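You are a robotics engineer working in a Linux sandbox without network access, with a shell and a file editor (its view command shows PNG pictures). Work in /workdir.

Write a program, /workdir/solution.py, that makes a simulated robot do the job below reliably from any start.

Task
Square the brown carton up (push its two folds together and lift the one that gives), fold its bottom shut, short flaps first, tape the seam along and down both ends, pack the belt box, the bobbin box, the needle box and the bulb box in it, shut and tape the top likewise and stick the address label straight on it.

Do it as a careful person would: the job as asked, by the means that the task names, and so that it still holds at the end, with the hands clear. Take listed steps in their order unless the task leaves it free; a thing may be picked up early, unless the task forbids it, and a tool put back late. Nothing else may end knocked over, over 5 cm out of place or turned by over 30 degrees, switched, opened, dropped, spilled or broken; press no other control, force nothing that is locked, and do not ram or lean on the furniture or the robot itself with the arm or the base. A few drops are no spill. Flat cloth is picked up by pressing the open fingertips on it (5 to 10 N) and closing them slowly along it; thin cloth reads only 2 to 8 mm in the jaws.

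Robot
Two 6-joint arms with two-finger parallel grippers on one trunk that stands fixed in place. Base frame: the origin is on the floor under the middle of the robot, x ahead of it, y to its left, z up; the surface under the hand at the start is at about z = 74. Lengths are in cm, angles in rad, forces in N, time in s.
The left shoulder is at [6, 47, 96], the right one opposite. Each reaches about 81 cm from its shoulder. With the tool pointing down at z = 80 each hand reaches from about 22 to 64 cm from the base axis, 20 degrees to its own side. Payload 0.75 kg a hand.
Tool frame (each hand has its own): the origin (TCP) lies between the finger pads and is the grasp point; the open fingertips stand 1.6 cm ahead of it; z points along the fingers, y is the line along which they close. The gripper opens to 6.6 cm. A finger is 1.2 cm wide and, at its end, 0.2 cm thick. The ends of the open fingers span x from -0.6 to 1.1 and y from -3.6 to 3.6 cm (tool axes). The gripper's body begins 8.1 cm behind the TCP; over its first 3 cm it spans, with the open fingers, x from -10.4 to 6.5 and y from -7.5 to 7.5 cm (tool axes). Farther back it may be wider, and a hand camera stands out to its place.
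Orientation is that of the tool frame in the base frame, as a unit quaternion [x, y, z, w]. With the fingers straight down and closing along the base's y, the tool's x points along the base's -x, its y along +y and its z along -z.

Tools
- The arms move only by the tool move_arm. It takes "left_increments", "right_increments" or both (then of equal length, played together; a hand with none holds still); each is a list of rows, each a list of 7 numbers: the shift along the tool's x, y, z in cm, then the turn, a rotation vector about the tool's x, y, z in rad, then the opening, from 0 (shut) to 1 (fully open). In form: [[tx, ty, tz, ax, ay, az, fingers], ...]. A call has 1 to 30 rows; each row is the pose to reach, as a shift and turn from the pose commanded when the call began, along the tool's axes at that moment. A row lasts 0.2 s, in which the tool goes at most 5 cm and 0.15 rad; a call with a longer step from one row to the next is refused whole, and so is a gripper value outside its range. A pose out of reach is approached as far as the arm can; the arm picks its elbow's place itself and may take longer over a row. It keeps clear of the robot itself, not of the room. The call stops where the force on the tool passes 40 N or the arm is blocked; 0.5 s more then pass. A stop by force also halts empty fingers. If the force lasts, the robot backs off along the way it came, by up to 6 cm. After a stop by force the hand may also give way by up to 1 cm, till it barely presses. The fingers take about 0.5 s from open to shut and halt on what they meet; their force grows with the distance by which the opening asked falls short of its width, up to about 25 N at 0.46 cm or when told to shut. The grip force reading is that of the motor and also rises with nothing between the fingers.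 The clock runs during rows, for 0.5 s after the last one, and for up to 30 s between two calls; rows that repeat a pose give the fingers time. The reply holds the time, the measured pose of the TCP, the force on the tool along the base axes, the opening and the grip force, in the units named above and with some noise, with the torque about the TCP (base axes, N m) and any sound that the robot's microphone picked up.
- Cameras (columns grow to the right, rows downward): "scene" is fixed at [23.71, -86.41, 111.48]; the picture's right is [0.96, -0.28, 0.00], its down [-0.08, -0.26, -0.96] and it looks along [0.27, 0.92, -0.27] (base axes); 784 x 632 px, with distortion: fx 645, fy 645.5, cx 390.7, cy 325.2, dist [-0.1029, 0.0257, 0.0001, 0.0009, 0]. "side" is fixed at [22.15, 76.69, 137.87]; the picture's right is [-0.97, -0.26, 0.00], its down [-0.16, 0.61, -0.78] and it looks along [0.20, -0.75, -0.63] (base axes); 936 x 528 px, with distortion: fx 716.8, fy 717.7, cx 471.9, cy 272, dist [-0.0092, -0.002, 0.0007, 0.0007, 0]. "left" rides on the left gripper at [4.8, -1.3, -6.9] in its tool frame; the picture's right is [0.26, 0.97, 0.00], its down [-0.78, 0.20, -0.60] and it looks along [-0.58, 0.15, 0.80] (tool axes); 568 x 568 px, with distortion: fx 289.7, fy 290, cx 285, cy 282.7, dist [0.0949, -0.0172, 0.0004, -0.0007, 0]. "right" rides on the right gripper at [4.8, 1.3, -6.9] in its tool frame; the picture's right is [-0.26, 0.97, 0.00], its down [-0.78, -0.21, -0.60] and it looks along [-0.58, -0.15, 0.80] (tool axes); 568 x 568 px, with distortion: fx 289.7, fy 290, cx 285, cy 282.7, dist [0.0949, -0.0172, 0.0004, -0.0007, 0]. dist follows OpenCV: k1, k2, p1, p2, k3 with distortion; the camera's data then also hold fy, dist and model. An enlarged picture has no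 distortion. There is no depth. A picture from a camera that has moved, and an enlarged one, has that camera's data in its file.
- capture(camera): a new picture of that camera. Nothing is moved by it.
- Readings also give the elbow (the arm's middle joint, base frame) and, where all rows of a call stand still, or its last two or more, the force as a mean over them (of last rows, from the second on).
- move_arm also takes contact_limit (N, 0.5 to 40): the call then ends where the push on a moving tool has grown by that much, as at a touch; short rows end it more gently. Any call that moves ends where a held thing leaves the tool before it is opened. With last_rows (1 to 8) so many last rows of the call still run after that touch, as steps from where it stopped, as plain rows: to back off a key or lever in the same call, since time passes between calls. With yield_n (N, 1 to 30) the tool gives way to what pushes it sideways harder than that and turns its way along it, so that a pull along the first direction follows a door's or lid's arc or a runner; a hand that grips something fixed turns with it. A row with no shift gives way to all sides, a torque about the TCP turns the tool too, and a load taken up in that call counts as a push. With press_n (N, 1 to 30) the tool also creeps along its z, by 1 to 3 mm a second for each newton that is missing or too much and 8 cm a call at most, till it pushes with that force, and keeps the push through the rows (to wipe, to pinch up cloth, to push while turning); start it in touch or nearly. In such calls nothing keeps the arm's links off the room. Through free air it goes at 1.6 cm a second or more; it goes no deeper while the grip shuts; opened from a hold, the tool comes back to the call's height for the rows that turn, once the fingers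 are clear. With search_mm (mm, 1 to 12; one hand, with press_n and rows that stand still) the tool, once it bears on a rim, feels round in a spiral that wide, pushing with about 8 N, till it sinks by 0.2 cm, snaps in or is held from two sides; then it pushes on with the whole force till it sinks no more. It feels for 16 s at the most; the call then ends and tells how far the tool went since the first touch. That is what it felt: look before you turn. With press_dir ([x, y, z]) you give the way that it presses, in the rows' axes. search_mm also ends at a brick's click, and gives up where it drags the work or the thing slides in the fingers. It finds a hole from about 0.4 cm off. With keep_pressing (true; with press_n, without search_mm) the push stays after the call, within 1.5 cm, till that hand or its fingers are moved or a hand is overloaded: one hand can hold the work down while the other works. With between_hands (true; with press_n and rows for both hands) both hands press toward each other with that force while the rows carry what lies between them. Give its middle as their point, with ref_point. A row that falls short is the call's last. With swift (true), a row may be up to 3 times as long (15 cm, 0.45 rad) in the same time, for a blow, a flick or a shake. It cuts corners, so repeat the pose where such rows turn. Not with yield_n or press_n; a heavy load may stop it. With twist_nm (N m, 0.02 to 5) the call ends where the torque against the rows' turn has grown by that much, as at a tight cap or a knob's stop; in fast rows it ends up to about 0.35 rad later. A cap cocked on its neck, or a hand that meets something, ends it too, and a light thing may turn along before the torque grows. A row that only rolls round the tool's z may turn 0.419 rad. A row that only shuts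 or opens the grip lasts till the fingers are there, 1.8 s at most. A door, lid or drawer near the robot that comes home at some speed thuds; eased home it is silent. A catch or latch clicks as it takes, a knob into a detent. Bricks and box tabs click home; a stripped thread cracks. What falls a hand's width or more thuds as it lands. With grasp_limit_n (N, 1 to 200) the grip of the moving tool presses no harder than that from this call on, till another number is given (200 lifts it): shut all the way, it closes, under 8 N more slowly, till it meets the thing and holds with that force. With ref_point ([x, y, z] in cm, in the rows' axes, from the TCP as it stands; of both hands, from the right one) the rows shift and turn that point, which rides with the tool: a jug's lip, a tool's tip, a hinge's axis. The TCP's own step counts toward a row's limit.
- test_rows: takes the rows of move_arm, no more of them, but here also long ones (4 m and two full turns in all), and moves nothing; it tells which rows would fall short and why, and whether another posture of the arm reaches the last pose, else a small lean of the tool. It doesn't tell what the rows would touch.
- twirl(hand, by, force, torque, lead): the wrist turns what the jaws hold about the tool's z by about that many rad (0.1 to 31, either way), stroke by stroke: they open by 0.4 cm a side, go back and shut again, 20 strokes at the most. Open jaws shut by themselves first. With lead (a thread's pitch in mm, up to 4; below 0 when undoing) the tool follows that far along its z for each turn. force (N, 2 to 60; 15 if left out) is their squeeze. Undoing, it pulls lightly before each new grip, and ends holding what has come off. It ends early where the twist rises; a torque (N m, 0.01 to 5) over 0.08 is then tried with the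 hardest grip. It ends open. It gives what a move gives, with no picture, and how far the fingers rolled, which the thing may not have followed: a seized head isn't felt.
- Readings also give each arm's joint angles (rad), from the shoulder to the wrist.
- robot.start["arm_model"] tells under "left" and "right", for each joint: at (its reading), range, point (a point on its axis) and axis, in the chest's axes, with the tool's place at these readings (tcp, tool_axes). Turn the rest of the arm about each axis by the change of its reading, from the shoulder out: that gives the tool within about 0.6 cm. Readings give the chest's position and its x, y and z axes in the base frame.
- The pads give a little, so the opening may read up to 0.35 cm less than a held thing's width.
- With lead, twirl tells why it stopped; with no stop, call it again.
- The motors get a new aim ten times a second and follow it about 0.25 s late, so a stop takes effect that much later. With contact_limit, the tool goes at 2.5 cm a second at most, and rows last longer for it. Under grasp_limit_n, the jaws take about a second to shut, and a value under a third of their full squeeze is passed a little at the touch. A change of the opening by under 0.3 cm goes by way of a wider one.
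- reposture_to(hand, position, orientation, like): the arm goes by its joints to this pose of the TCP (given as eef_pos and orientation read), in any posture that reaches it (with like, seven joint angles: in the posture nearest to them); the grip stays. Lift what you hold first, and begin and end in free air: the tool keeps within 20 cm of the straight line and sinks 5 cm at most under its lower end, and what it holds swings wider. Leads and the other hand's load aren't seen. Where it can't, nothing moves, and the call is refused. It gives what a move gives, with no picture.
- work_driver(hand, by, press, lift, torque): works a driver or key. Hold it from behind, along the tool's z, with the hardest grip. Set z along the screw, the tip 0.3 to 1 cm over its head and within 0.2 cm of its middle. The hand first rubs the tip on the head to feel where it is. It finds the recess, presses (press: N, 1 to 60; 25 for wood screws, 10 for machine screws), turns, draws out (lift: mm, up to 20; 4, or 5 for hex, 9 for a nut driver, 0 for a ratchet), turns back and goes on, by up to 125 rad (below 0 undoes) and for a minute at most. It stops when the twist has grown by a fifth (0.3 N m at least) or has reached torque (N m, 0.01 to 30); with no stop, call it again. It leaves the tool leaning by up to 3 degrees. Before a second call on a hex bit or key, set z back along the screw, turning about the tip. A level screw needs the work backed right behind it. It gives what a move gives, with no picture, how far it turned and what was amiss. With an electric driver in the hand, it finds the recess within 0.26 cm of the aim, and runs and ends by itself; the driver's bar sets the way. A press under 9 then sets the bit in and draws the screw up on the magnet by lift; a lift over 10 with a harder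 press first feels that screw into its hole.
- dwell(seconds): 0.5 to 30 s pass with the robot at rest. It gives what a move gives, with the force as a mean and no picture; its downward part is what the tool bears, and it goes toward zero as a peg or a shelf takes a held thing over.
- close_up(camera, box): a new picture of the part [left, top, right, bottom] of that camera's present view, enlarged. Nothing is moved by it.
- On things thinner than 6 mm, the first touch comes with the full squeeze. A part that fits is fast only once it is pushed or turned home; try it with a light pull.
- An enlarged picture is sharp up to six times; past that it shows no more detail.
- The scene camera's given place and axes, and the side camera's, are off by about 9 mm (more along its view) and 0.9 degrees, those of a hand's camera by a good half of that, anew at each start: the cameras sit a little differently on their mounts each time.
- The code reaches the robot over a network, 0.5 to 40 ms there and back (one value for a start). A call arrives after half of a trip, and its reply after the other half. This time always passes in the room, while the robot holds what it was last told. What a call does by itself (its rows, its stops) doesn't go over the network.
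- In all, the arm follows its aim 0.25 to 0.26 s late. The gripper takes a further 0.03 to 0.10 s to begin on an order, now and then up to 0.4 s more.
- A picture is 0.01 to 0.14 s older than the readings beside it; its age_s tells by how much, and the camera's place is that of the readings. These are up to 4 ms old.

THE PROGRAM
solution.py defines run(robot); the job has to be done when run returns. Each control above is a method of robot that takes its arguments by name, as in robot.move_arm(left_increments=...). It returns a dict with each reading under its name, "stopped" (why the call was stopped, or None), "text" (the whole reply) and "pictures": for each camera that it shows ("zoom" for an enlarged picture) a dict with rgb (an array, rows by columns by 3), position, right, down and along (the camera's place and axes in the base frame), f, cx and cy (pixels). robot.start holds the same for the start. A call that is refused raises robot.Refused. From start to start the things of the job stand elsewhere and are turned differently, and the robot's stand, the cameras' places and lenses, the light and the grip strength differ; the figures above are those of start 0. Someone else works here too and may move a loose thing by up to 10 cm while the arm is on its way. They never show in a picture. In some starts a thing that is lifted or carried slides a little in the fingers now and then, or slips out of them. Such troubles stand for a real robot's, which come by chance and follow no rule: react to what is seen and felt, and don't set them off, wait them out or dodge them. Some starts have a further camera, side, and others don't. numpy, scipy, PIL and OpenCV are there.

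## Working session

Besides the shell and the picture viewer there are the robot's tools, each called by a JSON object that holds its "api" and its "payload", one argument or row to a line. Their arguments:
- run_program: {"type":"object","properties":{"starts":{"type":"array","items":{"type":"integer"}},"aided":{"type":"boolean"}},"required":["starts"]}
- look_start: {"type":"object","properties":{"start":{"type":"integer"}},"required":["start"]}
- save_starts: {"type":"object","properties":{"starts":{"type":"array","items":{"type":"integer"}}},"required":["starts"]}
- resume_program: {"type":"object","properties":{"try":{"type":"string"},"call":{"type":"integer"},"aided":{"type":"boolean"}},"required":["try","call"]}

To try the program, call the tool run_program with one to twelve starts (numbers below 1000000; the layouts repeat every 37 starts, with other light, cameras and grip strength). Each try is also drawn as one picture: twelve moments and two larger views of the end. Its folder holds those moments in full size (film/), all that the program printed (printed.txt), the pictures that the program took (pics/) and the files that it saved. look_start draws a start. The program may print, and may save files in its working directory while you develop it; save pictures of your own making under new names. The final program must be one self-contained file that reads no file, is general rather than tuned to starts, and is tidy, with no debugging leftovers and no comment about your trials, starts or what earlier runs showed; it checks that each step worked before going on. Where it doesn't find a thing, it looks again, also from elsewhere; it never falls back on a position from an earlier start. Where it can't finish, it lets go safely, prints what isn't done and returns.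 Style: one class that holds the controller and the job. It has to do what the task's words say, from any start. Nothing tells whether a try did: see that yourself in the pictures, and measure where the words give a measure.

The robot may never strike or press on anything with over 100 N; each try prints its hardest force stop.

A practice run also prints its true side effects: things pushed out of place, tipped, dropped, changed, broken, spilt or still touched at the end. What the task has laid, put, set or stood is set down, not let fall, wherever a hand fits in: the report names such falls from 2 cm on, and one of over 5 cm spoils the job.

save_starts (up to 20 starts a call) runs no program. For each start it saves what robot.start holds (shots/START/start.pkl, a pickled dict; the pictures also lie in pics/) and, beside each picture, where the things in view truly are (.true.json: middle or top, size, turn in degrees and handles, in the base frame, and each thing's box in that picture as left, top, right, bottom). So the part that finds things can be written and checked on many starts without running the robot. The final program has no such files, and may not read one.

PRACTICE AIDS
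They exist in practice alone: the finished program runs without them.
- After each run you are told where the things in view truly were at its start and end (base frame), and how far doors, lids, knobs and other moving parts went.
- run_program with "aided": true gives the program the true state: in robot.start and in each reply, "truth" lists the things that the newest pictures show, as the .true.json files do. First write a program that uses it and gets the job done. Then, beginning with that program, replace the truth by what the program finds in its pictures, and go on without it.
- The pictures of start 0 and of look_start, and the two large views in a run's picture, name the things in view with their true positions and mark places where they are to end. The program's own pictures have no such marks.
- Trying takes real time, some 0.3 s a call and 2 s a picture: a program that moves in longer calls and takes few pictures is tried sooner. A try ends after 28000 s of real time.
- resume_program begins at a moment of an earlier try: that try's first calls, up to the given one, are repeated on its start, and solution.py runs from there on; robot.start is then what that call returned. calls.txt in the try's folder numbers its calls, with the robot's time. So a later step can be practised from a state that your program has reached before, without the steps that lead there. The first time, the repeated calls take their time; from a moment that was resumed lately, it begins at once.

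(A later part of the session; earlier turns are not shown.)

```bash
cd /workdir; cat lib/see.py
```

```text
from core import *
from scipy.ndimage import binary_fill_holes, map_coordinates

SHORT, LONG = 0, 1
OWN = {LEFT: 1, RIGHT: -1}
HALF = np.array([11.17, 7.67])
HINGE = (4.7, 5.1)
FLAP, BOARD, SLOT = 7.5, 0.35, 0.75
FLAT = 2.0
LABEL, LABEL_HEIGHT = np.array([11.4, 7.6]), 81.5
GUN_HEIGHT = 76.9
TRAY_FLOOR = 74.4
# colour, size and place on the tray
BOXES = {"belt box": ("green", (11, 5, 3), (10, 0)), "bobbin box": ("blue", (9.5, 4.5, 2.8), (1.5, -0.5)),
         "needle box": ("red", (7, 4, 2.4), (-8.5, 4.25)), "bulb box": ("yellow", (6.8, 3.4, 3.4), (-8.5, -4.25))}
# the hue's middle and half width in degrees, and the least saturation
COLOURS = {"brown": (31, 15, 0.28), "red": (0, 16, 0.42), "green": (145, 35, 0.25), "blue": (218, 22, 0.36), "yellow": (48, 10, 0.55),
           "orange": (30, 14, 0.53)}
CUBE = np.array([(x, y, z) for x in (-1, 1) for y in (-1, 1) for z in (-1, 1)], float)
CUBE_EDGES = np.array([(i, j) for i in range(8) for j in range(i) if np.abs(CUBE[i] - CUBE[j]).sum() == 2])


def frame(xy, azimuth, z=0.0):
    return pose([xy[0], xy[1], z], rot(Z * rad(azimuth)))


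def heading(T):
    return np.degrees(np.arctan2(T[1, 0], T[0, 0]))


def lean(azimuth, pitch, roll=0):
    """Tool axes that point toward an azimuth, pitch degrees below level; the housing is on top at roll 0."""
    return rot(Z * rad(azimuth)) @ rot(Y * rad(pitch + 90)) @ rot(Z * rad(roll))


def placed(T, solids):
    return {name: (T @ place, half) for name, (place, half) in solids.items()}


def corners(solids):
    return np.array([apply(T, CUBE * half) for T, half in solids.values()])


def disc(name, centre, radius, height):
    size = [2 * radius * np.cos(np.pi / 16), 2 * radius * np.sin(np.pi / 16), height]
    return {f"{name} {k}": block(centre, size, rot(Z * np.pi * k / 8)) for k in range(8)}


def carton_parts(upper=(0, 0), lower=0, skew=90):
    """Walls and flaps as blocks, about the sleeve's middle: x runs along the long walls and z toward the upper flaps.
    upper holds the angles of the short and the long ones, or of all four; the lower ones are straight at 0 and shut at 90."""
    d, h = 7.5 * np.cos(rad(skew)), 7.5 * np.sin(rad(skew))
    ring = np.array([[11 + d, -h, 0], [11 - d, h, 0], [-11 - d, h, 0], [-11 + d, -h, 0]])
    parts = {}
    for i, (a, b) in enumerate(zip(ring, np.roll(ring, -1, 0))):
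        kind, width = i % 2, np.linalg.norm(b - a)
        out = np.cross(b - a, Z) / width
        middle = (a + b + out * BOARD) / 2
        parts[f"carton wall {i}"] = block(middle, [width, BOARD, 2 * HINGE[kind]], axes(Z, out))
        for part, up, f in (("flap", Z, rad(upper[i % len(upper)])), ("foot", -Z, rad(lower))):
            along = up * np.cos(f) - out * np.sin(f)
            parts[f"carton {part} {i}"] = block(middle + up * HINGE[kind] + along * FLAP / 2, [width - SLOT, BOARD, FLAP],
                                                axes(along, out * np.cos(f) + up * np.sin(f)))
    return parts


def lying(skew):
    """The sleeve's frame where the carton lies on a long wall, from that wall's middle with x toward the top flaps."""
    return pose([0, -7.5 * np.cos(rad(skew)), TABLE + BOARD + 7.5 * np.sin(rad(skew))], np.c_[Y, Z, X])


def lying_carton(skew=FLAT, tilt=0):
    """tilt lifts the whole carton about its left fold."""
    return placed(turn_about(lying(skew), np.array([0, 11, TABLE]), -X * rad(tilt)), carton_parts(skew=skew))


def standing_carton(skew=90, upper=(0, 0), lower=0):
    """About the sleeve's middle; below a skew of 90 the sharp corners are at +x, +y and opposite."""
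    return carton_parts(upper, lower, 180 - skew)


def box_shape(name):
    size = BOXES[name][1]
    return {name: block([0, 0, TRAY_FLOOR + size[2] / 2 + 0.05], np.array(size) - 0.2)}


GUN_RED = {"gun handle": block([-9, 0, 0.15], [12.75, 1.8, 3]), **disc("gun core", [3.4, 2.65, 2.62], 3.71, 0.1)}
GUN_SOLIDS = {"gun handle": block([-9, 0, -0.5], [13, 2.4, 4.4]), **disc("gun roll", [3.4, 2.65, 0], 5.5, 5.8),
              "gun head": block([11.5, -1.4, 0], [7.5, 6.5, 5.8])}
GUN_BODY = {"gun handle": block([-9, 0, 0.05], [12.8, 1.95, 2.9]), **disc("gun roll", [3.4, 2.65, 0.15], 5.25, 4.85),
            "gun roller": block([13.9, -3.4, 0.1], [2.2, 2.2, 4.8]), "gun tape": block([10.45, 0.65, 0.1], [10.5, 0.05, 4.8], rot(Z * rad(-62.2)))}
FEEDER = {"feeder": block([2.4, 0, 77.7], [11, 11, 7.4])}
LABEL_SHAPE = {"label": block([0, 0, LABEL_HEIGHT], [*LABEL, 0.02])}


def project(view, points, T=None):
    T = view["pose"] if T is None else T
    p = (np.asarray(points, float) - T[:3, 3]) @ T[:3, :3]
    return p[..., :2] / np.maximum(p[..., 2:], 0.5) * view["focal"] + view["centre"]


def silhouette(view, bodies, T=None):
    """The mask that convex bodies, given by their corners, cover in a view."""
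    mask = np.zeros(view["rgb"].shape[:2], np.uint8)
    for body in bodies:
        outline = np.round(np.clip(project(view, body, T), -3e4, 3e4) * 16).astype(np.int32)
        cv2.fillConvexPoly(mask, cv2.convexHull(outline), 1, shift=4)
    return mask


def sample(image, uv, outside=0.0, order=1):
    return map_coordinates(image, [uv[..., 1], uv[..., 0]], order=order, cval=outside, output=np.float32)


def colour_map(view, colour):
    """How much each pixel looks like a colour, from 0 to 1."""
    if colour not in view:
        rgb = cv2.GaussianBlur(view["rgb"].astype(np.float32) / view["grey"], (0, 0), 0.8)
        hue, saturation, value = cv2.split(cv2.cvtColor(rgb, cv2.COLOR_RGB2HSV))
        if colour == "white":
            likeness = np.clip((rgb.min(2) - 0.7) / 0.6, 0, 1)
        elif colour == "red or orange":
            likeness = np.minimum(colour_map(view, "red") + colour_map(view, "orange"), 1)
        else:
            middle, width, least = COLOURS[colour]
            likeness = (np.clip((width - np.abs((hue - middle + 180) % 360 - 180)) / 6 + 0.5, 0, 1)
                        * np.clip((saturation * value / (value + 0.04) - least) / 0.2 + 0.5, 0, 1))
        if colour != "brown":
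            solid = binary_fill_holes(cv2.morphologyEx(likeness, cv2.MORPH_CLOSE, np.ones((3, 3))) > 0.7)
            likeness = np.maximum(likeness, cv2.erode(solid.astype(np.uint8), np.ones((3, 3))))
        view[colour] = (likeness * ~view["hidden"]).astype(np.float32)
    return view[colour]


def outline_matches(view, bodies, colour, reach, T=None):
    """Points on the outline of blocks, as edge and share along it, with the nearest border of the colour and its normal."""
    ends = project(view, bodies, T)[:, CUBE_EDGES].reshape(-1, 2, 2)
    lengths = np.linalg.norm(ends[:, 1] - ends[:, 0], axis=1)
    counts = np.minimum((lengths + 3) // 7, 30).astype(int)
    edge = np.repeat(np.arange(len(ends)), counts)
    share = (np.arange(len(edge)) - np.repeat(np.cumsum(counts) - counts, counts) + 0.5) / counts[edge]
    along = (ends[:, 1] - ends[:, 0])[edge]
    uv, normal = ends[edge, 0] + along * share[:, None], along[:, ::-1] * [1, -1] / lengths[edge, None]
    mask = cv2.morphologyEx(silhouette(view, bodies, T), cv2.MORPH_CLOSE, np.ones((7, 7), np.uint8))
    side = sample(mask, uv - normal * 1.6, 1, 0) - sample(mask, uv + normal * 1.6, 1, 0)
    keep = (side != 0) & (sample(view["hidden"], uv, 1, 0) == 0)
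    edge, share, uv, normal = edge[keep], share[keep], uv[keep], normal[keep] * side[keep, None]
    steps = np.arange(-reach - 2, reach + 2.1, 0.5)
    rays = uv[:, None] + normal[:, None] * steps[:, None]
    profile, blind = sample(colour_map(view, colour), rays), sample(view["hidden"], rays, 1, 0)
    fall = (profile[:, :-8] - profile[:, 8:]) * (1 - np.maximum(blind[:, :-8], blind[:, 8:]))
    best = (fall * (1 - 0.3 * np.abs(steps[4:-4]) / reach)).argmax(1)
    near = np.maximum(fall - 0.2, 0) * (np.abs(np.arange(fall.shape[1]) - best[:, None]) <= 6)
    found = fall[np.arange(len(best)), best] > 0.4
    border = uv + normal * (near @ steps[4:-4] / (near.sum(1) + 1e-9))[:, None]
    return edge[found], share[found], border[found], normal[found], len(found)


def fit_outline(views, shape, guess, spread, colour, cameras=None, reaches=(30, 16, 8, 4)):
    """Adjusts numbers till the outline of shape(numbers) lies on the colour's border in all views.
    A view may name its own "colour" and the "part" of the blocks that has it.
    Gives the numbers and, for each view, how many outline points agree and how many were in sight."""
    x = guess = np.array(guess, float)
    cameras = cameras or (lambda x: [view["pose"] for view in views])
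    for reach in reaches:
        bodies = corners(shape(x))
        matches = [outline_matches(view, bodies[:view.get("part")], view.get("colour", colour), reach, T) for view, T in zip(views, cameras(x))]

        def misses(x):
            ends = corners(shape(x))[:, CUBE_EDGES].reshape(-1, 2, 3)
            return [((project(view, ends[edge, 0] + (ends[edge, 1] - ends[edge, 0]) * share[:, None], T) - border) * normal).sum(1)
                    for view, T, (edge, share, border, normal, _) in zip(views, cameras(x), matches)]

        miss = np.concatenate(misses(x))
        slope = np.array([(np.concatenate(misses(x + d)) - miss) / 1e-3 for d in np.diag(spread) * 1e-3]).T
        step, scale = np.zeros(len(x)), reach / 4
        for attempt in range(8):
            weight = 1 / (1 + ((miss + slope @ step) / (scale * max(4 - attempt, 1))) ** 2) / (3 * scale) ** 2
            step = -np.linalg.solve((slope.T * weight) @ slope + np.eye(len(x)), (slope.T * weight) @ miss + (x - guess) / spread)
        x = x + step * spread
    return x, np.array([((np.abs(miss) < 3.5).sum(), match[4]) for miss, match in zip(misses(x), matches)])


def likely_places(views, solids, colour, guess, leeway, count=3):
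    """The places (x, y, azimuth) within a leeway of the guess where a shape covers most of the colour."""
    bodies = corners(solids)
    middles = bodies.mean(1, keepdims=True)
    points = np.concatenate([middles + (bodies - middles) * s for s in (0.45, 0.85)], 1).reshape(-1, 3)
    points = np.unique(points.round(), axis=0) if len(points) > 100 else points
    size = np.ptp(points[:, :2], axis=0).max()
    steps = np.array([size / 16 + 0.4, size / 16 + 0.4, 4 + 80 / size])
    places = np.stack(np.meshgrid(*[g + np.arange(-(r // d), r // d + 1) * d for g, r, d in zip(guess, leeway, steps)]), -1).reshape(-1, 3)
    spots = points @ spin(2, -rad(places[:, 2])) + (places * [1, 1, 0])[:, None]
    scores = sum(sample((colour_map(view, colour) - 0.5) * ~view["hidden"], project(view, spots), 0, 0).sum(1) for view in views)
    best = []
    for place in places[np.argsort(-scores)[:400]]:
        if len(best) < count and all(np.abs((place - other) / steps).max() > 2.5 for other in best):
            best.append(place)
    return best


def locate(views, shape, colour, guess, leeway, least=0.55):
    """Where a thing stands on the table: x, y, azimuth and the further numbers that its shape takes; None if it is not seen."""
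    def solids(x):
        return placed(frame(x[:2], x[2]), shape(*x[3:]))

    fits = [fit_outline(views, solids, [*place, *guess[3:]], [2, 2, 8, *leeway[3:]], colour, reaches=(40, 24, 14, 8, 5))
            for place in likely_places(views, shape(*guess[3:]), colour, guess[:3], leeway[:3])]
    x, tally = max(fits, key=lambda fit: fit[1].sum(0) @ [2, -1])
    agree, seen = tally.sum(0)
    TRACE.append((colour, x, tally))
    return x if agree > max(least * seen, 12) else None


TRACE = []


class Eyes(Arms):
    def __init__(self, robot):
        super().__init__(robot)
        self.grey, self.places = {}, {}
        self.scene_error = np.eye(4)

    def develop(self, camera, picture):
        """A picture without distortion, with its camera's pose and the parts that the robot hides."""
        focal, centre = np.array([picture["f"], picture.get("fy", picture["f"])]), np.array([picture["cx"], picture["cy"]])
        lens = np.array([[focal[0], 0, centre[0]], [0, focal[1], centre[1]], [0, 0, 1]]), np.array(picture.get("dist", np.zeros(5)), float)
        view = {"camera": camera, "rgb": cv2.undistort(picture["rgb"], *lens), "focal": focal, "centre": centre}
        hidden = (cv2.undistort(np.full(picture["rgb"].shape[:2], 255, np.uint8), *lens) < 255).astype(np.uint8)
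        if camera in HANDS:
            view["joints"] = self.joints(camera) - self.offset[camera]
            view["pose"] = self.at(camera) @ self.mount[camera]
            points = hand_spheres(self.gap(camera) / FULL_GAP)[:40, :3]
            fingers = points[0::4].tolist() + points[1::4].tolist(), points[2::4].tolist() + points[3::4].tolist()
            hidden |= cv2.dilate(silhouette(view, fingers, self.mount[camera]), cv2.getStructuringElement(cv2.MORPH_ELLIPSE, (31, 31)))
        else:
            view["pose"] = self.scene_error @ camera_pose(picture)
        for h in set(HANDS) - {camera}:
            hand, (elbow, wrist) = self.body(h, self.joints(h))[0][0], self.chain(h, self.joints(h))[:2]
            limbs = [np.r_[a + CUBE * 3.2, b + CUBE * 3.2] for a, b in ((self.shoulder[h], elbow), (elbow, wrist), (wrist, hand[98]))]
            limbs += [np.concatenate([part + d for d in CUBE * 0.5]) for part in (hand[:40], hand[40:80], hand[80:98])]
            hidden |= silhouette(view, [limb for limb in limbs if apply(inv(view["pose"]), limb)[:, 2].min() > 1])
        view["hidden"] = cv2.dilate(hidden, np.ones((5, 5), np.uint8)) > 0
        if camera not in self.grey:
            spots = project(view, np.array(grid(np.arange(29, 62, 1.5), np.arange(-50, 45, 1.5), (TABLE,)))[:, :3]).round().astype(int)
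            spots = spots[sample(view["hidden"], spots, 1, 0) == 0]
            seen = view["rgb"][spots[:, 1], spots[:, 0]].astype(np.float32)
            seen = seen[(np.ptp(seen, axis=1) < 0.24 * seen.max(1)) & (seen.max(1) > 70)]
            if len(seen) > 40:
                self.grey[camera] = np.median(seen, 0)
        view["grey"] = self.grey.get(camera, np.full(3, 150, np.float32))
        return view

    def look(self, camera):
        return self.develop(camera, self.call("capture", camera=camera)["pictures"][camera])

    def vantages(self, h, target, distance, count=1500, pitch=35):
        """Free postures from which a hand's camera sees a point from about that far, beside its fingers."""
        pitch, azimuth, roll, tilt, reach = self.rng.uniform([pitch, 0, 0, 14, 0.85], [90, 360, 360, 24, 1.2], (count, 5)).T
        R = spin(2, rad(azimuth)) @ spin(1, rad(pitch + 90)) @ spin(2, rad(roll))
        eyes = np.tile(np.eye(4), (count, 1, 1))
        eyes[:, :3, 3], eyes[:, :3, :3] = target - R[:, :, 2] * (reach * distance)[:, None], R @ spin(0, -rad(tilt))
        Q = self.ik(h, eyes @ inv(self.mount[h]))
        Q = Q[self.leeway(h, Q) > 0.15]
        return Q[self.clearance(h, Q, opening=1) > 3] if len(Q) else Q

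    def look_from(self, h, target, distance=28, besides=(), facing=Z):
        """A picture of a point from the nearest vantage that faces it well and is not close to one of the earlier views."""
        Q = self.vantages(h, np.asarray(target, float), distance, 4000, 10 + 25 * facing[2])
        if not len(Q):
            return self.look("scene")
        p, R = self.chain(h, Q)[2:]
        eyes = p + R @ self.mount[h][:3, 3]
        crowding = sum(np.maximum(15 - np.linalg.norm(eyes - view["pose"][:3, 3], axis=1), 0) for view in besides)
        slant = np.maximum(0.6 - (eyes - target) @ facing / np.linalg.norm(eyes - target, axis=1), 0)
        self.travel(h, Q[np.argmin(np.abs(Q - self.aim[h]).sum(1) + crowding + 40 * slant)], opening=1)
        return self.look(h)

    def find(self, name, h, shape, colour, guess, leeway, views, least=0.55):
        """Locates a thing in the given views; where that fails, the hand looks for it from elsewhere."""
        views = list(views)
        for attempt in range(4):
            x = locate(views[-3:] if attempt else views, shape, colour, guess, leeway, least)
            if x is not None:
                self.places[name] = x
                return x
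            leeway = [max(leeway[0], 12), max(leeway[1], 12), max(leeway[2], 30), *leeway[3:]]
            views += [self.look("scene"), self.look_from(h, [*guess[:2], TABLE + 4], 34, views)]
        raise Stuck(f"the {name} was not found")

    def park(self, h):
        self.travel(h, tip([33, 36 * OWN[h], 103], lean(-25 * OWN[h], 70)), opening=1)

    def calibration_views(self, h, target, count=10):
        Q = self.vantages(h, target, 33, 4000)
        chosen, weights = [self.aim[h]], np.array([2, 2, 2, 1, 1, 0.6])
        for k in range(count):
            chosen.append(Q[np.argmax(np.min([np.linalg.norm((Q - q) * weights, axis=1) for q in chosen], 0))])
        views, chosen = [], chosen[1:]
        while chosen:
            self.travel(h, chosen.pop(int(np.argmin([np.abs(q - self.aim[h]).sum() for q in chosen]))))
            views.append(self.look(h))
        self.park(h)
        return views

    def calibrate(self):
        """Finds the joints' and the cameras' errors from many views of the flat carton, and gives those views."""
        scene = self.look("scene")
        rough = likely_places([scene], lying_carton(), "brown", (45, 0, 0), (14, 22, 25))[0]
        target = apply(frame(rough[:2], rough[2]), [0, -7.5, TABLE + 1])
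        self.solids["unseen"] = block([52, 0, TABLE], [56, 150, 18])
        self.solids["card"] = block([rough[0] + 32, rough[1] + 5, TABLE], [32, 56, 56])
        for h in HANDS:
            self.park(h)
        for attempt in range(3):
            before = self.look("scene")
            views = [view for h in HANDS for view in self.calibration_views(h, target)] + [self.look("scene")]

            def mounts(x):
                return {camera: T @ pose(e[:3], rot(e[3:])) for (camera, T), e in zip(given.items(), x[3:21].reshape(3, 6))}

            def cameras(x):
                mount, offset = mounts(x), dict(zip(HANDS, x[21:].reshape(2, 6)))
                return [self.fk(h, view["joints"] + offset[h]) @ mount[h] if h in HANDS else mount[h] for view in views for h in [view["camera"]]]

            given = {LEFT: self.mount[LEFT], RIGHT: self.mount[RIGHT], "scene": scene["pose"]}
            rough = likely_places(views, lying_carton(), "brown", rough, (13, 13, 15))[0]
            spread = np.r_[3, 3, 5, np.tile(np.r_[0.35, 0.35, 0.6, rad([0.5] * 3)], 2), 0.7, 0.7, 1.2, rad([0.9] * 3),
                           np.tile(rad([1.2, 1, 1, 2, 3, 3]), 2)]
            x, tally = fit_outline(views, lambda x: placed(frame(x[:2], x[2]), lying_carton()), np.r_[rough, np.zeros(30)], spread,
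                                   "brown", cameras, (45, 30, 30, 16, 8, 4, 4))
            TRACE.append(("calibration", x, tally))
            if np.mean(tally[:, 0] > 0.6 * tally[:, 1]) > 0.85:
                break
        else:
            raise Stuck("the flat carton could not be measured")
        for view, T in zip(views, cameras(x)):
            view["pose"] = T
        self.mount, self.offset = mounts(x), dict(zip(HANDS, x[21:].reshape(2, 6)))
        self.scene_error = self.mount.pop("scene") @ inv(given["scene"])
        for h in HANDS:
            self.aim[h] = self.aim[h] + self.offset[h]
        self.places["carton"] = np.r_[x[:3], FLAT]
        return views

    def forget(self, prefix):
        self.solids = {name: solid for name, solid in self.solids.items() if not name.startswith(prefix)}

    def note(self, prefix, T, solids):
        self.forget(prefix)
        self.solids.update(placed(T, solids))

    def find_box(self, name, views, guess, leeway):
        x = self.find(name, LEFT, lambda: box_shape(name), BOXES[name][0], guess, leeway, views)
        self.note(name, frame(x[:2], x[2]), box_shape(name))
        return frame(x[:2], x[2], TRAY_FLOOR + BOXES[name][1][2] / 2)

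    def find_gun(self, views, guess, leeway):
        x = self.find("tape gun", RIGHT, lambda: placed(pose(Z * GUN_HEIGHT), GUN_RED), "red", guess, leeway, views)
        G = frame(x[:2], x[2], GUN_HEIGHT)
        self.note("gun", G, GUN_SOLIDS)
        return G

    def find_label(self, views, guess, leeway):
        x = self.find("address label", RIGHT, lambda: LABEL_SHAPE, "white", guess, leeway, views)
        self.note("feeder", frame(x[:2], x[2]), {**FEEDER, "feeder's label": LABEL_SHAPE["label"]})
        return frame(x[:2], x[2], LABEL_HEIGHT)

    def survey(self):
        """Finds everything on the table and notes it as solids."""
        views = self.calibrate()
        x, y, azimuth = self.places["carton"][:3]
        self.solids["card"] = block([x + 34, y + 6, TABLE], [32, 44, 56])

        def sights(h, target):
            nearest = sorted((view for view in views if not sample(view["hidden"], project(view, [target]), 1, 0)[0]),
                             key=lambda view: np.linalg.norm(view["pose"][:3, 3] - target))
            return nearest[:3] + [self.look_from(h, target, 34), views[-1]]

        seen = sights(LEFT, np.array([x - 1, y + 27, TABLE + 3]))
        boxes = np.array([self.find_box(name, seen, (x - 1, y + 27, 0), (22, 16, 90))[:2, 3] for name in BOXES]) @ [1, 1j]
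        places = np.array([place for _, _, place in BOXES.values()]) @ [1, 1j]
        trays = [(boxes[i] - places[i] * turn / abs(turn), turn / abs(turn))
                 for i in range(4) for j in range(i) for turn in [(boxes[i] - boxes[j]) / (places[i] - places[j])]]
        centre, turn = min(trays, key=lambda tray: np.abs(tray[0] + tray[1] * places - boxes).sum())
        self.solids["tray"] = block([centre.real, centre.imag, TABLE], [30.5, 20.5, 2.6], rot(Z * np.angle(turn)))
        self.park(LEFT)
        self.find_gun(sights(RIGHT, np.array([x - 2, y - 42, TABLE + 3])), (x - 2, y - 44, 0), (14, 16, 40))
        self.find_label(sights(RIGHT, np.array([x + 21, y - 27, LABEL_HEIGHT])), (x + 21, y - 27, 0), (12, 14, 35))
        self.forget("unseen")
        self.note("carton", frame((x, y), azimuth), lying_carton())
```

```bash
cd /workdir; sed -n 1,380p lib/job.py
```

```text
from see import *

LEDGE = -HINGE[LONG] - FLAP
UPSIDE_DOWN, UPRIGHT = 86.6, 79.3
BENT, ROOF, SPREAD = 133, 54, -35
# where each box lies along the carton, and on what height
SLOTS = {"belt box": (-3.0, 74.7), "bobbin box": (3.1, 74.7), "needle box": (0, 77.5), "bulb box": (0, 79.9)}
SHORT_STEPS = (0, 15, 30, 45, 60, 75, 90, 105, 120, 135, 145, 155)
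TOP, END = 5.3, 11.35
ROLLER, ROLLER_RADIUS = np.array([13.7, -3.2, 0.1]), 1.2
GUN_SPHERES = np.array([(-13.5, 0, 0, 2), (-10, 0, 0, 2), (3.4, 2.65, 0, 6), (13.7, -3.2, 1.5, 1.7), (13.7, -3.2, -1.5, 1.7), (10.5, -1.2, 0, 3)])
GUN_GRIP = tip([-6.2, 0, -2.3], axes(-Z + X * 0.05, -Y))
GUN_SAG, GUN_NOSE = 49, np.array([15, -3.2, -2.9])
GUN_HELD = inv(tip([-5.7, 0, -1.7], axes(-Z * np.cos(rad(GUN_SAG)) + X * np.sin(rad(GUN_SAG)), -Y)))
TAPE_WAY = [(-15, 2.5, -10), (-15, -5, -20), (-12.5, 0.5, -20), (-10, 1.2, 0), (0, 1.2, 14), (11.8, 1.2, 45), (13.7, -0.4, 57), (12.5, -6, 57),
            (14.5, -6.5, 30), (18, -5, 22), (19, 1, 15)]


def nearby(centre, *steps):
    """Places on a grid round a centre, the nearest first; an angle of 3 degrees counts like 1 cm."""
    moves = np.stack(np.meshgrid(*steps), -1).reshape(-1, 3)
    return [frame(p[:2], p[2]) for p in centre + moves[np.argsort(np.linalg.norm(moves / [1, 1, 3], axis=1), kind="stable")]]


def at_fold(h, skew, tilt, roll=1, gap=0.0, drop=0.5):
    """The fingers' flank against the lying carton's left or right fold."""
    s, f = OWN[h], rad(skew)
    point = np.array([0, s * (11.7 + gap), TABLE + 0.2]) + (h == RIGHT) * np.array([0, -15 * np.cos(f), 15 * np.sin(f) - drop])
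    return tip(point, axes(-Z - Y * s * np.tan(rad(tilt)), X * s * roll))


def lower_tip(T):
    return np.array([0, -3.4 * np.sign(T[2, 1]), TIP])


def under_fold(skew, tilt, along, roll, gap=0.0):
    """The lower one of the open fingers under the lying carton's right fold."""
    f = rad(skew)
    return tip([along, -10.8 - 15 * np.cos(f) - gap, TABLE + 15 * np.sin(f)], axes(-Z + Y * np.tan(rad(tilt)), Y * roll), -3.4 * roll)


def on_ledge(pitch, slant, roll, back=0.0, height=BOARD):
    """The lower one of the open fingers at the strip of the lower layer that sticks out at the flat carton's near edge."""
    R = rot(-X * rad(slant)) @ axes(X * np.cos(rad(pitch)) - Z * np.sin(rad(pitch)), Z * roll)
    return tip([LEDGE - back, -1.5, TABLE + height], R, -3.4 * roll)


def flap(kind, sign, angle):
    """The frame in the middle of an upper flap's hinge: x along it, y out of the outer face, z toward the free edge."""
    n, f = np.eye(3)[kind] * sign, rad(angle)
    return pose(n * HALF[kind] + Z * HINGE[kind], axes(Z * np.cos(f) - n * np.sin(f), n * np.cos(f) + Z * np.sin(f)))


def on_short_flap(h, angle, slant, gap=0.3):
    s = OWN[h]
    inward = np.interp(angle, [0, 90, 150], [20, 25, 0] if h == LEFT else [5, 8, 0])
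    slant, across = np.interp(angle, [0, 150], [10, slant]), np.interp(angle, [90, 150], [0, (slant - 4) / 6])
    point = apply(flap(SHORT, s, angle), [0, gap, np.interp(angle, [0, 90, 135], [6.3, 5, 4])])
    return tip(point + Y * s * across, axes(-Z - X * s * np.tan(rad(inward)) + Y * s * np.tan(rad(slant)), -X * s))


def on_long_flap(h, K, angle, gap=0.3):
    point = apply(K @ flap(LONG, -OWN[h], angle), [0, gap, np.interp(angle, [0, 90], [6.3, 5])])
    return tip(point, lean(-90, np.interp(angle, [0, 90], [30, 38])) if h == LEFT else lean(90, 40))


def beside_seam(K, height=0.0):
    return K @ tip([3, -6.3, TOP + height], lean(104, 38))


def astride(K, height, pitch, turn):
    """The open left fingers on both sides of the seam, pointing along it to its far end."""
    return K @ tip([4.5, 0, TOP + height], lean(180 + turn, pitch))


def on_wall(h, T, turned, slant, gap=0.0):
    """The fingertips at the middle of a long wall while the carton turns over; the left ones turn with it."""
    point = np.array([0, -OWN[h] * (8.2 + gap), -0.8])
    if h == LEFT:
        pitch = rad(36) * np.cos(rad(turned))
        return T @ tip(point, rot(Y * rad(slant)) @ axes(Y * np.cos(pitch) - Z * np.sin(pitch), X))
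    facing = np.degrees(np.arctan2(-T[1, 1], -T[0, 1]))
    return tip(apply(T, point), lean(90 + (facing - 90) * (0.25 + slant / 60), 35))


def gun_at(along, height, angle):
    """The gun in the carton's frame, its roller at a point over the seam; the angle leans its handle forward."""
    x, y = rot(Y * rad(angle)) @ -Z, rot(Y * rad(angle)) @ -X
    R = np.c_[x, y, np.cross(x, y)]
    return pose([along, 0, TOP + height] - R @ ROLLER, R)


def gun_spheres(held):
    return np.c_[apply(held, GUN_SPHERES[:, :3]), GUN_SPHERES[:, 3]]


class Job(Eyes):
    level, feet, upper, gun_home = UPSIDE_DOWN, 0, (0, 0), None

    def stages(self):
        return [self.survey, self.loosen, self.squeeze, self.stand_up, self.square_up, self.to_work,
                self.fold_short_flaps, self.fold_long_flaps, self.take_gun, self.hold_flaps, self.tape, self.return_gun, self.is_taped,
                self.turn_over, self.spread_flaps, self.pack, self.to_work,
                self.fold_short_flaps, self.fold_long_flaps, self.take_gun, self.hold_flaps, self.tape, self.return_gun, self.is_taped]

    # ---- choosing places and ways

    def room_for(self, solids):
        """How far the carton, given as blocks, stays from the other things."""
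        others = [solid for name, solid in self.solids.items() if not name.startswith(("carton", "table"))]
        points = np.concatenate([apply(T, np.array(grid((-1, -0.5, 0, 0.5, 1), (0,), (-1, 1)))[:, :3] * half) for T, half in solids.values()])
        return min(block_distances(points, others).min(), block_distances(corners(dict(enumerate(others))), solids.values()).min())

    def around(self, T, solids):
        """The known solids with the carton elsewhere."""
        return {**{name: solid for name, solid in self.solids.items() if not name.startswith("carton")}, **placed(T, solids)}

    def pick_way(self, h, T, ways, carton=None, **options):
        """The roomiest of some ways that are given in the frame T, and its room."""
        solids = self.solids if carton is None else self.around(T, carton)
        return self.best(ways, lambda way: self.rate(h, T @ np.array(way), solids=solids, **options))

    def line_up(self, T, choose, find, openings):
        """Brings hands to the start of their ways at a thing and looks again, till the thing is where it was expected."""
        for attempt in range(4):
            ways = {h: way for h in openings for way, room in [choose(h, T)] if room > -1}
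            if len(ways) < len(openings):
                raise Stuck("the hands have no room to work")
            for h, way in ways.items():
                self.travel(h, T @ way[0], opening=openings[h], margin=1.5)
            self.settle(*ways)
            expected, T = T, find()
            if span(expected, T, 1.5, 0.1) < 1:
                return T, ways
        raise Stuck("a thing does not stay in its place")

    def glances(self, *hands):
        return [self.look("scene")] + [self.look(h) for h in hands if self.gap(h) > 3.5]

    # ---- squaring up

    def find_lying(self, skew=None, hands=HANDS, leeway=(12, 12, 20, 8, 0.01)):
        guess = np.r_[self.places["carton"][:3], self.places["carton"][3] if skew is None else skew, 0]
        x = self.find("carton", RIGHT, lying_carton, "brown", guess, leeway, self.glances(*hands))
        self.note("carton", frame(x[:2], x[2]), lying_carton(*x[3:]))
        return frame(x[:2], x[2])

    def expect_carton(self, T, *shape):
        self.places["carton"] = np.r_[T[:2, 3], heading(T), shape]

    def fold_way(self, h, L):
        ways = [[shift(at_fold(h, FLAT, tilt, roll, gap), Z * z) for z in (4, 0)]
                for roll in (-OWN[h], OWN[h]) for tilt in ((17, 10) if h == LEFT else (25, 21, 17)) for gap in (1.2, 0.7, 0.3)]
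        return self.pick_way(h, L, ways, ignore=("arm", "carton", "table"), opening=0.7)

    def ledge_way(self, L):
        ways = [[on_ledge(pitch, slant, roll, *at) for at in ((2, 3.5), (2, 0), (-0.5, BOARD))]
                for pitch in (38, 44) for slant in (0, 15, 30) for roll in (1, -1)]
        return self.pick_way(LEFT, L, ways, ignore=("arm", "carton"), touch=("table",), opening=1)

    def hook_way(self, L):
        ways = [[shift(under_fold(0, tilt, along, roll, 1.4), Z * z) for z in (4, 0)]
                + [under_fold(skew, tilt + skew, along, roll) for skew in (0, 7, 14, 20)]
                for tilt in (32, 27, 22) for along in (0, -3, 3) for roll in (1, -1)]
        return self.pick_way(RIGHT, L, ways, ignore=("arm", "carton", "table"), opening=1)

    def push(self, h, T, force, point=(0, 0, TIP)):
        return self.loaded(h, T, np.asarray(force, float), point)

    def between_folds(self, h, L, way, force, skew=FLAT, extra=-3 * Z):
        """The pose at which a hand, that came by this way, presses on its fold of the lying carton."""
        R = way[0][:3, :3]
        roll = np.sign(R[0, 1]) * OWN[h]
        tilt = np.interp(skew, [25, 70], [np.degrees(np.arccos(-R[2, 2])), 26 if h == RIGHT or roll < 0 else 38])
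        T = L @ at_fold(h, skew, tilt, roll, 0, np.interp(skew, [20, 70], [0.5, 1.7]))
        return self.push(h, shift(T, Z * np.interp(skew, [50, 62], [0, 1.2 * (h == LEFT)])), -OWN[h] * force * L[:3, 1] + extra)

    def clamp(self, force):
        """Slides the fingertips over the table against both folds of the flat carton; gives its place and their ways."""
        for attempt in range(3):
            x = self.places["carton"]
            L, ways = self.line_up(frame(x[:2], x[2]), self.fold_way, self.find_lying, {LEFT: 0.7, RIGHT: 0.7})
            self.move(**{h: [L @ ways[h][0], self.push(h, L @ ways[h][1], -4 * Z)] for h in HANDS}, speed=4, hold=1)
            self.move(**{h: [self.between_folds(h, L, ways[h], f) for f in (4, force)] for h in HANDS}, speed=3, hold=1)
            self.mark("clamp")
            self.say("tips apart", self.tips_apart())
            if self.tips_apart() > 37.3:
                return L, ways
            self.unclamp(L, ways)
        raise Stuck("the fingers slip over the carton's folds")

    def unclamp(self, L, ways):
        self.move(**{h: [self.between_folds(h, L, ways[h], 0), L @ ways[h][1], L @ ways[h][0]] for h in HANDS})

    def tips_apart(self):
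        return np.linalg.norm(self.tip_at(LEFT) - self.tip_at(RIGHT))

    def make_room(self):
        """Slides the flat carton to where the hands have room to open it."""
        ratings = (lambda L: self.ledge_way(L)[1], lambda L: self.room_for(placed(L, lying_carton())) - 0.3,
                   lambda L: self.room_for(placed(L, lying_carton(16))) - 0.3, lambda L: self.hook_way(L)[1] + 0.4,
                   lambda L: self.fold_way(RIGHT, L)[1] + 0.4, lambda L: self.fold_way(LEFT, L)[1] + 0.6)
        for attempt in range(3):
            x = self.places["carton"]
            goal, room = self.best(nearby(x[:3], np.arange(-4, 10), np.arange(-6, 5, 1.5), np.arange(-20, 17, 4)), *ratings, enough=0.9)
            self.say("place", x[:3], goal[:2, 3], heading(goal), room)
            if self.best([frame(x[:2], x[2])], *ratings)[1] > room - 0.5:
                break
            L, ways = self.clamp(6)
            drag = 2 * (goal - L)[:3, 3] / max(np.linalg.norm((goal - L)[:3, 3]), 0.5) - 2 * Z
            self.move(**{h: [self.between_folds(h, blend(L, goal, s), ways[h], 6, extra=drag) for s in (0, 0.5, 1)] for h in HANDS}, speed=5, hold=1)
            self.mark("slid")
            self.unclamp(goal, ways)
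            self.expect_carton(goal, FLAT)
            self.find_lying()
        return frame(self.places["carton"][:2], self.places["carton"][2])

    def pin_ledge(self, L, way):
        """Feels the table's height, slides the left fingertip onto the ledge and presses it down; tells whether it is there."""
        above, table, ledge = L @ np.array(way)
        blade, ahead = lower_tip(table), L[:3, 0]
        self.move(left=[above, self.push(LEFT, table, -4 * Z, blade)], speed=4, hold=1)
        floor = apply(self.at(LEFT), blade)[2]
        level = shift(table, Z * (floor - TABLE + 0.65))
        self.move(left=[level, shift(level, ahead * 0.6)], speed=3)
        self.creep(LEFT, *(shift(level, ahead * d) for d in (1.2, 1.8, 3.0)))
        self.mark("edge")
        self.move(left=self.push(LEFT, shift(self.at(LEFT), -Z * 0.3), ahead * 1.5 - Z * 11, blade), speed=3, hold=1)
        self.mark("pin")
        self.say("floor", floor, "pin", apply(self.at(LEFT), blade)[2] - floor)
        return apply(self.at(LEFT), blade)[2] - floor < 0.6

    def loosen(self):
        """Eases the creases: a left fingertip holds the lower layer down while the right fold is lifted."""
        for attempt in range(4):
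            L, ways = self.line_up(self.make_room(), lambda h, L: self.ledge_way(L) if h == LEFT else self.hook_way(L),
                                   self.find_lying, {LEFT: 1.0, RIGHT: 1.0})
            hook, pinned = L @ np.array(ways[RIGHT]), self.pin_ledge(L, ways[LEFT])
            if pinned:
                arc = [self.push(RIGHT, T, L[:3, 1] * 5 + Z * up, lower_tip(T)) for T, up in zip(hook[2:], (-3, 1, 1, 1))]
                self.move(right=[hook[0], self.push(RIGHT, hook[1], -2 * Z), arc[0]], speed=4, hold=1)
                self.move(right=arc[1:], speed=4, hold=1)
                self.mark("lift")
                self.call("dwell", seconds=10)
                self.move(right=[*hook[-2:0:-1], hook[0]], speed=6)
            self.move(left=[shift(self.at(LEFT), Z * 0.4), shift(self.at(LEFT), Z * 0.6 - L[:3, 0] * 1.5), L @ ways[LEFT][0]], speed=4)
            self.find_lying(FLAT + 1)
            if pinned:
                return
        raise Stuck("the carton's creases could not be eased")

    def squeeze(self):
        """Pushes the two folds together and lifts the right one; tells whether the carton opened."""
        L, ways = self.clamp(12)

        def go(*steps):
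            self.move(**{h: [self.between_folds(h, L, ways[h], force, skew, Z * (skew < 50) * (2 if h == RIGHT else -3))
                             for skew, force in steps] for h in HANDS}, speed=4, hold=1)

        go((12, 12), (22, 12), (32, 11), (45, 8))
        self.mark("45")
        self.say("tips apart", self.tips_apart())
        if not 33 < self.tips_apart() < 36.3:
            go((30, 8), (15, 8), (FLAT, 4))
            self.unclamp(L, ways)
            self.find_lying(leeway=(8, 8, 20, 12, 0.01))
            return False
        go((54, 6), (62, 4), (70, 3), (82, 2))
        self.mark("80")
        self.call("dwell", seconds=20)
        self.move(right=[self.between_folds(RIGHT, L, ways[RIGHT], 0, skew, 0) for skew in (70, 55, 40)])
        self.move(left=[shift(self.at(LEFT), L[:3, 1] * 0.8 + Z * z) for z in (1, 5)], right=L @ at_fold(RIGHT, 45, 22, 1, 4, 0))
        self.find_lying(40, leeway=(6, 6, 15, 15, 0.01))
        self.mark("rest")
        return self.places["carton"][3] > 27

    # ---- the standing carton

    def carton(self):
        return frame(self.places["carton"][:2], self.places["carton"][2], self.level)

    def expect_flaps(self, short, long):
        self.upper = short, long
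        self.note("carton", self.carton(), standing_carton(90, self.upper, self.feet))

    def find_standing(self, K=None, skew=90, doubt=2, reach=12):
        """Looks for the standing carton near a pose; doubt is how many degrees its skew may be off."""
        def shape(skew, *upper):
            return placed(pose(Z * self.level), standing_carton(skew, upper, self.feet))

        K = self.carton() if K is None else K
        x = self.find("carton", RIGHT, shape, "brown", np.r_[K[:2, 3], heading(K), skew, np.resize(self.upper, 4)],
                      (reach, reach, 20, doubt, 8, 8, 8, 8), self.glances(*HANDS))
        self.note("carton", frame(x[:2], x[2]), shape(*x[3:]))
        self.say("standing", x)
        return self.carton()

    def tipping_way(self, h, L, K, skew):
        """A hand pinches the lying carton's upper flap and tips the carton up into the pose K."""
        parts, way = carton_parts(skew=skew), []
        for s, lift in zip((0, 0.17, 0.33, 0.5, 0.67, 0.83, 1, 1), (0, 1, 2.5, 3.5, 3.5, 2.8, 1.8, -0.3)):
            T = blend(L @ lying(skew), K @ pose(np.zeros(3), rot(X * np.pi)), s)
            way.append(shift(T, Z * (TABLE + lift - corners(placed(T, parts))[..., 2].min())))

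        def grip(u, azimuth, pitch, roll, depth=3):
            return tip([u, 7.5 * np.sin(rad(skew)) + BOARD / 2, LEDGE + depth], axes([np.tan(rad(azimuth)), -np.tan(rad(pitch)), 1], Y * roll))

        ways = [[way[0] @ grip(u, azimuth, pitch, roll, -2.5)] + [T @ grip(u, azimuth, max(pitch - 2 * k, 5), roll) for k, T in enumerate(way)]
                for pitch in (8, 16) for azimuth in -OWN[h] * np.array([15, 25, 5]) for u in (0, -3) for roll in (OWN[h], -OWN[h])]
        best, room = self.best(ways, lambda way: self.rate(h, way, ("arm", "carton"), opening=0.6),
                               lambda way: self.rate(h, way[:2], touch=("carton",), opening=0.6, solids=self.around(L, lying_carton(skew))))
        return list(inv(L) @ np.array(best)), room

    def stand_up(self):
        """Tips the opened carton onto its top flaps."""
        x = self.places["carton"]
        L, skew = frame(x[:2], x[2]), x[3]
        places = nearby([39, (L @ lying(skew))[1, 3], 90], np.arange(-2, 5, 2), np.arange(-4, 7, 2), np.arange(-10, 11, 10))
        (K, h), room = self.best([(shift(K, Z * UPSIDE_DOWN), h) for K in places for h in HANDS],
                                 lambda o: self.room_for(placed(o[0], standing_carton(skew))) - 0.5,
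                                 lambda o: min(self.bend_way(h, o[0], skew)[1] for h in HANDS),
                                 lambda o: self.tipping_way(o[1], L, o[0], skew)[1])
        self.say("stand at", K[:2, 3], heading(K), h, room)
        self.park(HANDS[h == LEFT])
        L, ways = self.line_up(L, lambda h, L: self.tipping_way(h, L, K, skew), self.find_lying, {h: 0.6})
        way = list(L @ np.array(ways[h]))
        self.move(**{h: way[:2]}, speed=5)
        self.move(grip={h: 0}, hold=2, grasp_limit_n=200)
        self.mark("pinch")
        self.move(**{h: way[2:]}, turn=0.5)
        self.mark("stood")
        self.move(grip={h: 0.6}, hold=1)
        self.move(**{h: shift(way[-1], Z * 6)})
        self.find_standing(K, skew=skew + 5, doubt=10)

    def bend_grips(self, h, K, skew, slant, roll, lift=0):
        """A pinch on a long flap, near the corner that is sharp at first."""
        s, f = OWN[h], rad(skew)
        return K @ tip([s * (6.3 + 7.5 * np.cos(f)), s * (7.5 * np.sin(f) + BOARD / 2), -LEDGE - 3.2 + lift],
                       axes(-Z - X * s * np.tan(rad(slant)), Y * roll))

    def bend_way(self, h, K, skew, goal=None):
        """From above the flap down to it, and on till the carton is bent far past square at the goal."""
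        goal = K if goal is None else goal
        path = [(K, skew, 4.5), (K, skew, 0)] + [(blend(K, goal, s), skew + (BENT - skew) * s, 0) for s in (0.2, 0.4, 0.6, 0.8, 1) if goal is not K]
        ways = [[inv(K) @ self.bend_grips(h, T, f, slant, roll, lift) for T, f, lift in path]
                for slant in (25, 33, 40) for roll in (-OWN[h], OWN[h])]
        return self.pick_way(h, K, ways, ignore=("arm", "carton"), opening=0.5)

    def square_up(self):
        """Pinches both long flaps and pushes the folds on, far past square, so that the carton springs back to square."""
        for attempt in range(4):
            K, skew = self.carton(), self.places["carton"][3]
            if skew > 86:
                return
            goal, room = self.best([shift(T, Z * self.level) for T in nearby([38, -3, 70], np.arange(-3, 7, 3), np.arange(-18, 13, 3), np.arange(-20, 41, 10))],
                                   lambda T: min(self.room_for(placed(blend(K, T, s), standing_carton(skew + (BENT - skew) * s))) for s in (0.5, 1)) - 0.5,
                                   lambda T: self.bend_way(LEFT, K, skew, T)[1], lambda T: self.bend_way(RIGHT, K, skew, T)[1])
            self.say("bend at", goal[:2, 3], heading(goal), room)
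            K, ways = self.line_up(K, lambda h, K: self.bend_way(h, K, skew, goal), lambda: self.find_standing(skew=skew, doubt=4), {LEFT: 0.55, RIGHT: 0.55})
            ways = {h: list(K @ np.array(way)) for h, way in ways.items()}
            self.move(**{h: ways[h][:2] for h in HANDS}, speed=6)
            self.move(grip={LEFT: 0, RIGHT: 0}, hold=2, grasp_limit_n=200)
            self.mark("pinched")
            tips = {h: [apply(T, [0, 0, TIP]) for T in ways[h][1:]] for h in HANDS}
            toward = [unit(a - b) for a, b in zip(tips[LEFT], tips[RIGHT])]
            pushes = {h: [self.push(h, T, -OWN[h] * u * force) for T, u, force in zip(ways[h][1:], toward, (0, 2, 3.5, 5, 7, 10))] for h in HANDS}
            self.move(**{h: pushes[h][1:] for h in HANDS}, speed=5, hold=2)
            self.mark("bent")
            self.say("tips apart", self.tips_apart(), np.linalg.norm(tips[LEFT][-1] - tips[RIGHT][-1]))
            self.call("dwell", seconds=20)
            grips = {h: inv(self.bend_grips(h, goal, BENT, 0, 1)) @ ways[h][-1] for h in HANDS}
            back = {h: [self.bend_grips(h, goal, f, 0, 1) @ grips[h] for f in (120, 105, 90)] for h in HANDS}
            self.move(**back, speed=6, hold=1)
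            self.move(grip={LEFT: 0.55, RIGHT: 0.55}, hold=1)
            self.move(**{h: shift(back[h][-1], Z * 5) for h in HANDS})
            self.find_standing(goal, skew=88, doubt=8)
            self.mark("square")
        raise Stuck("the carton does not stay square")
```

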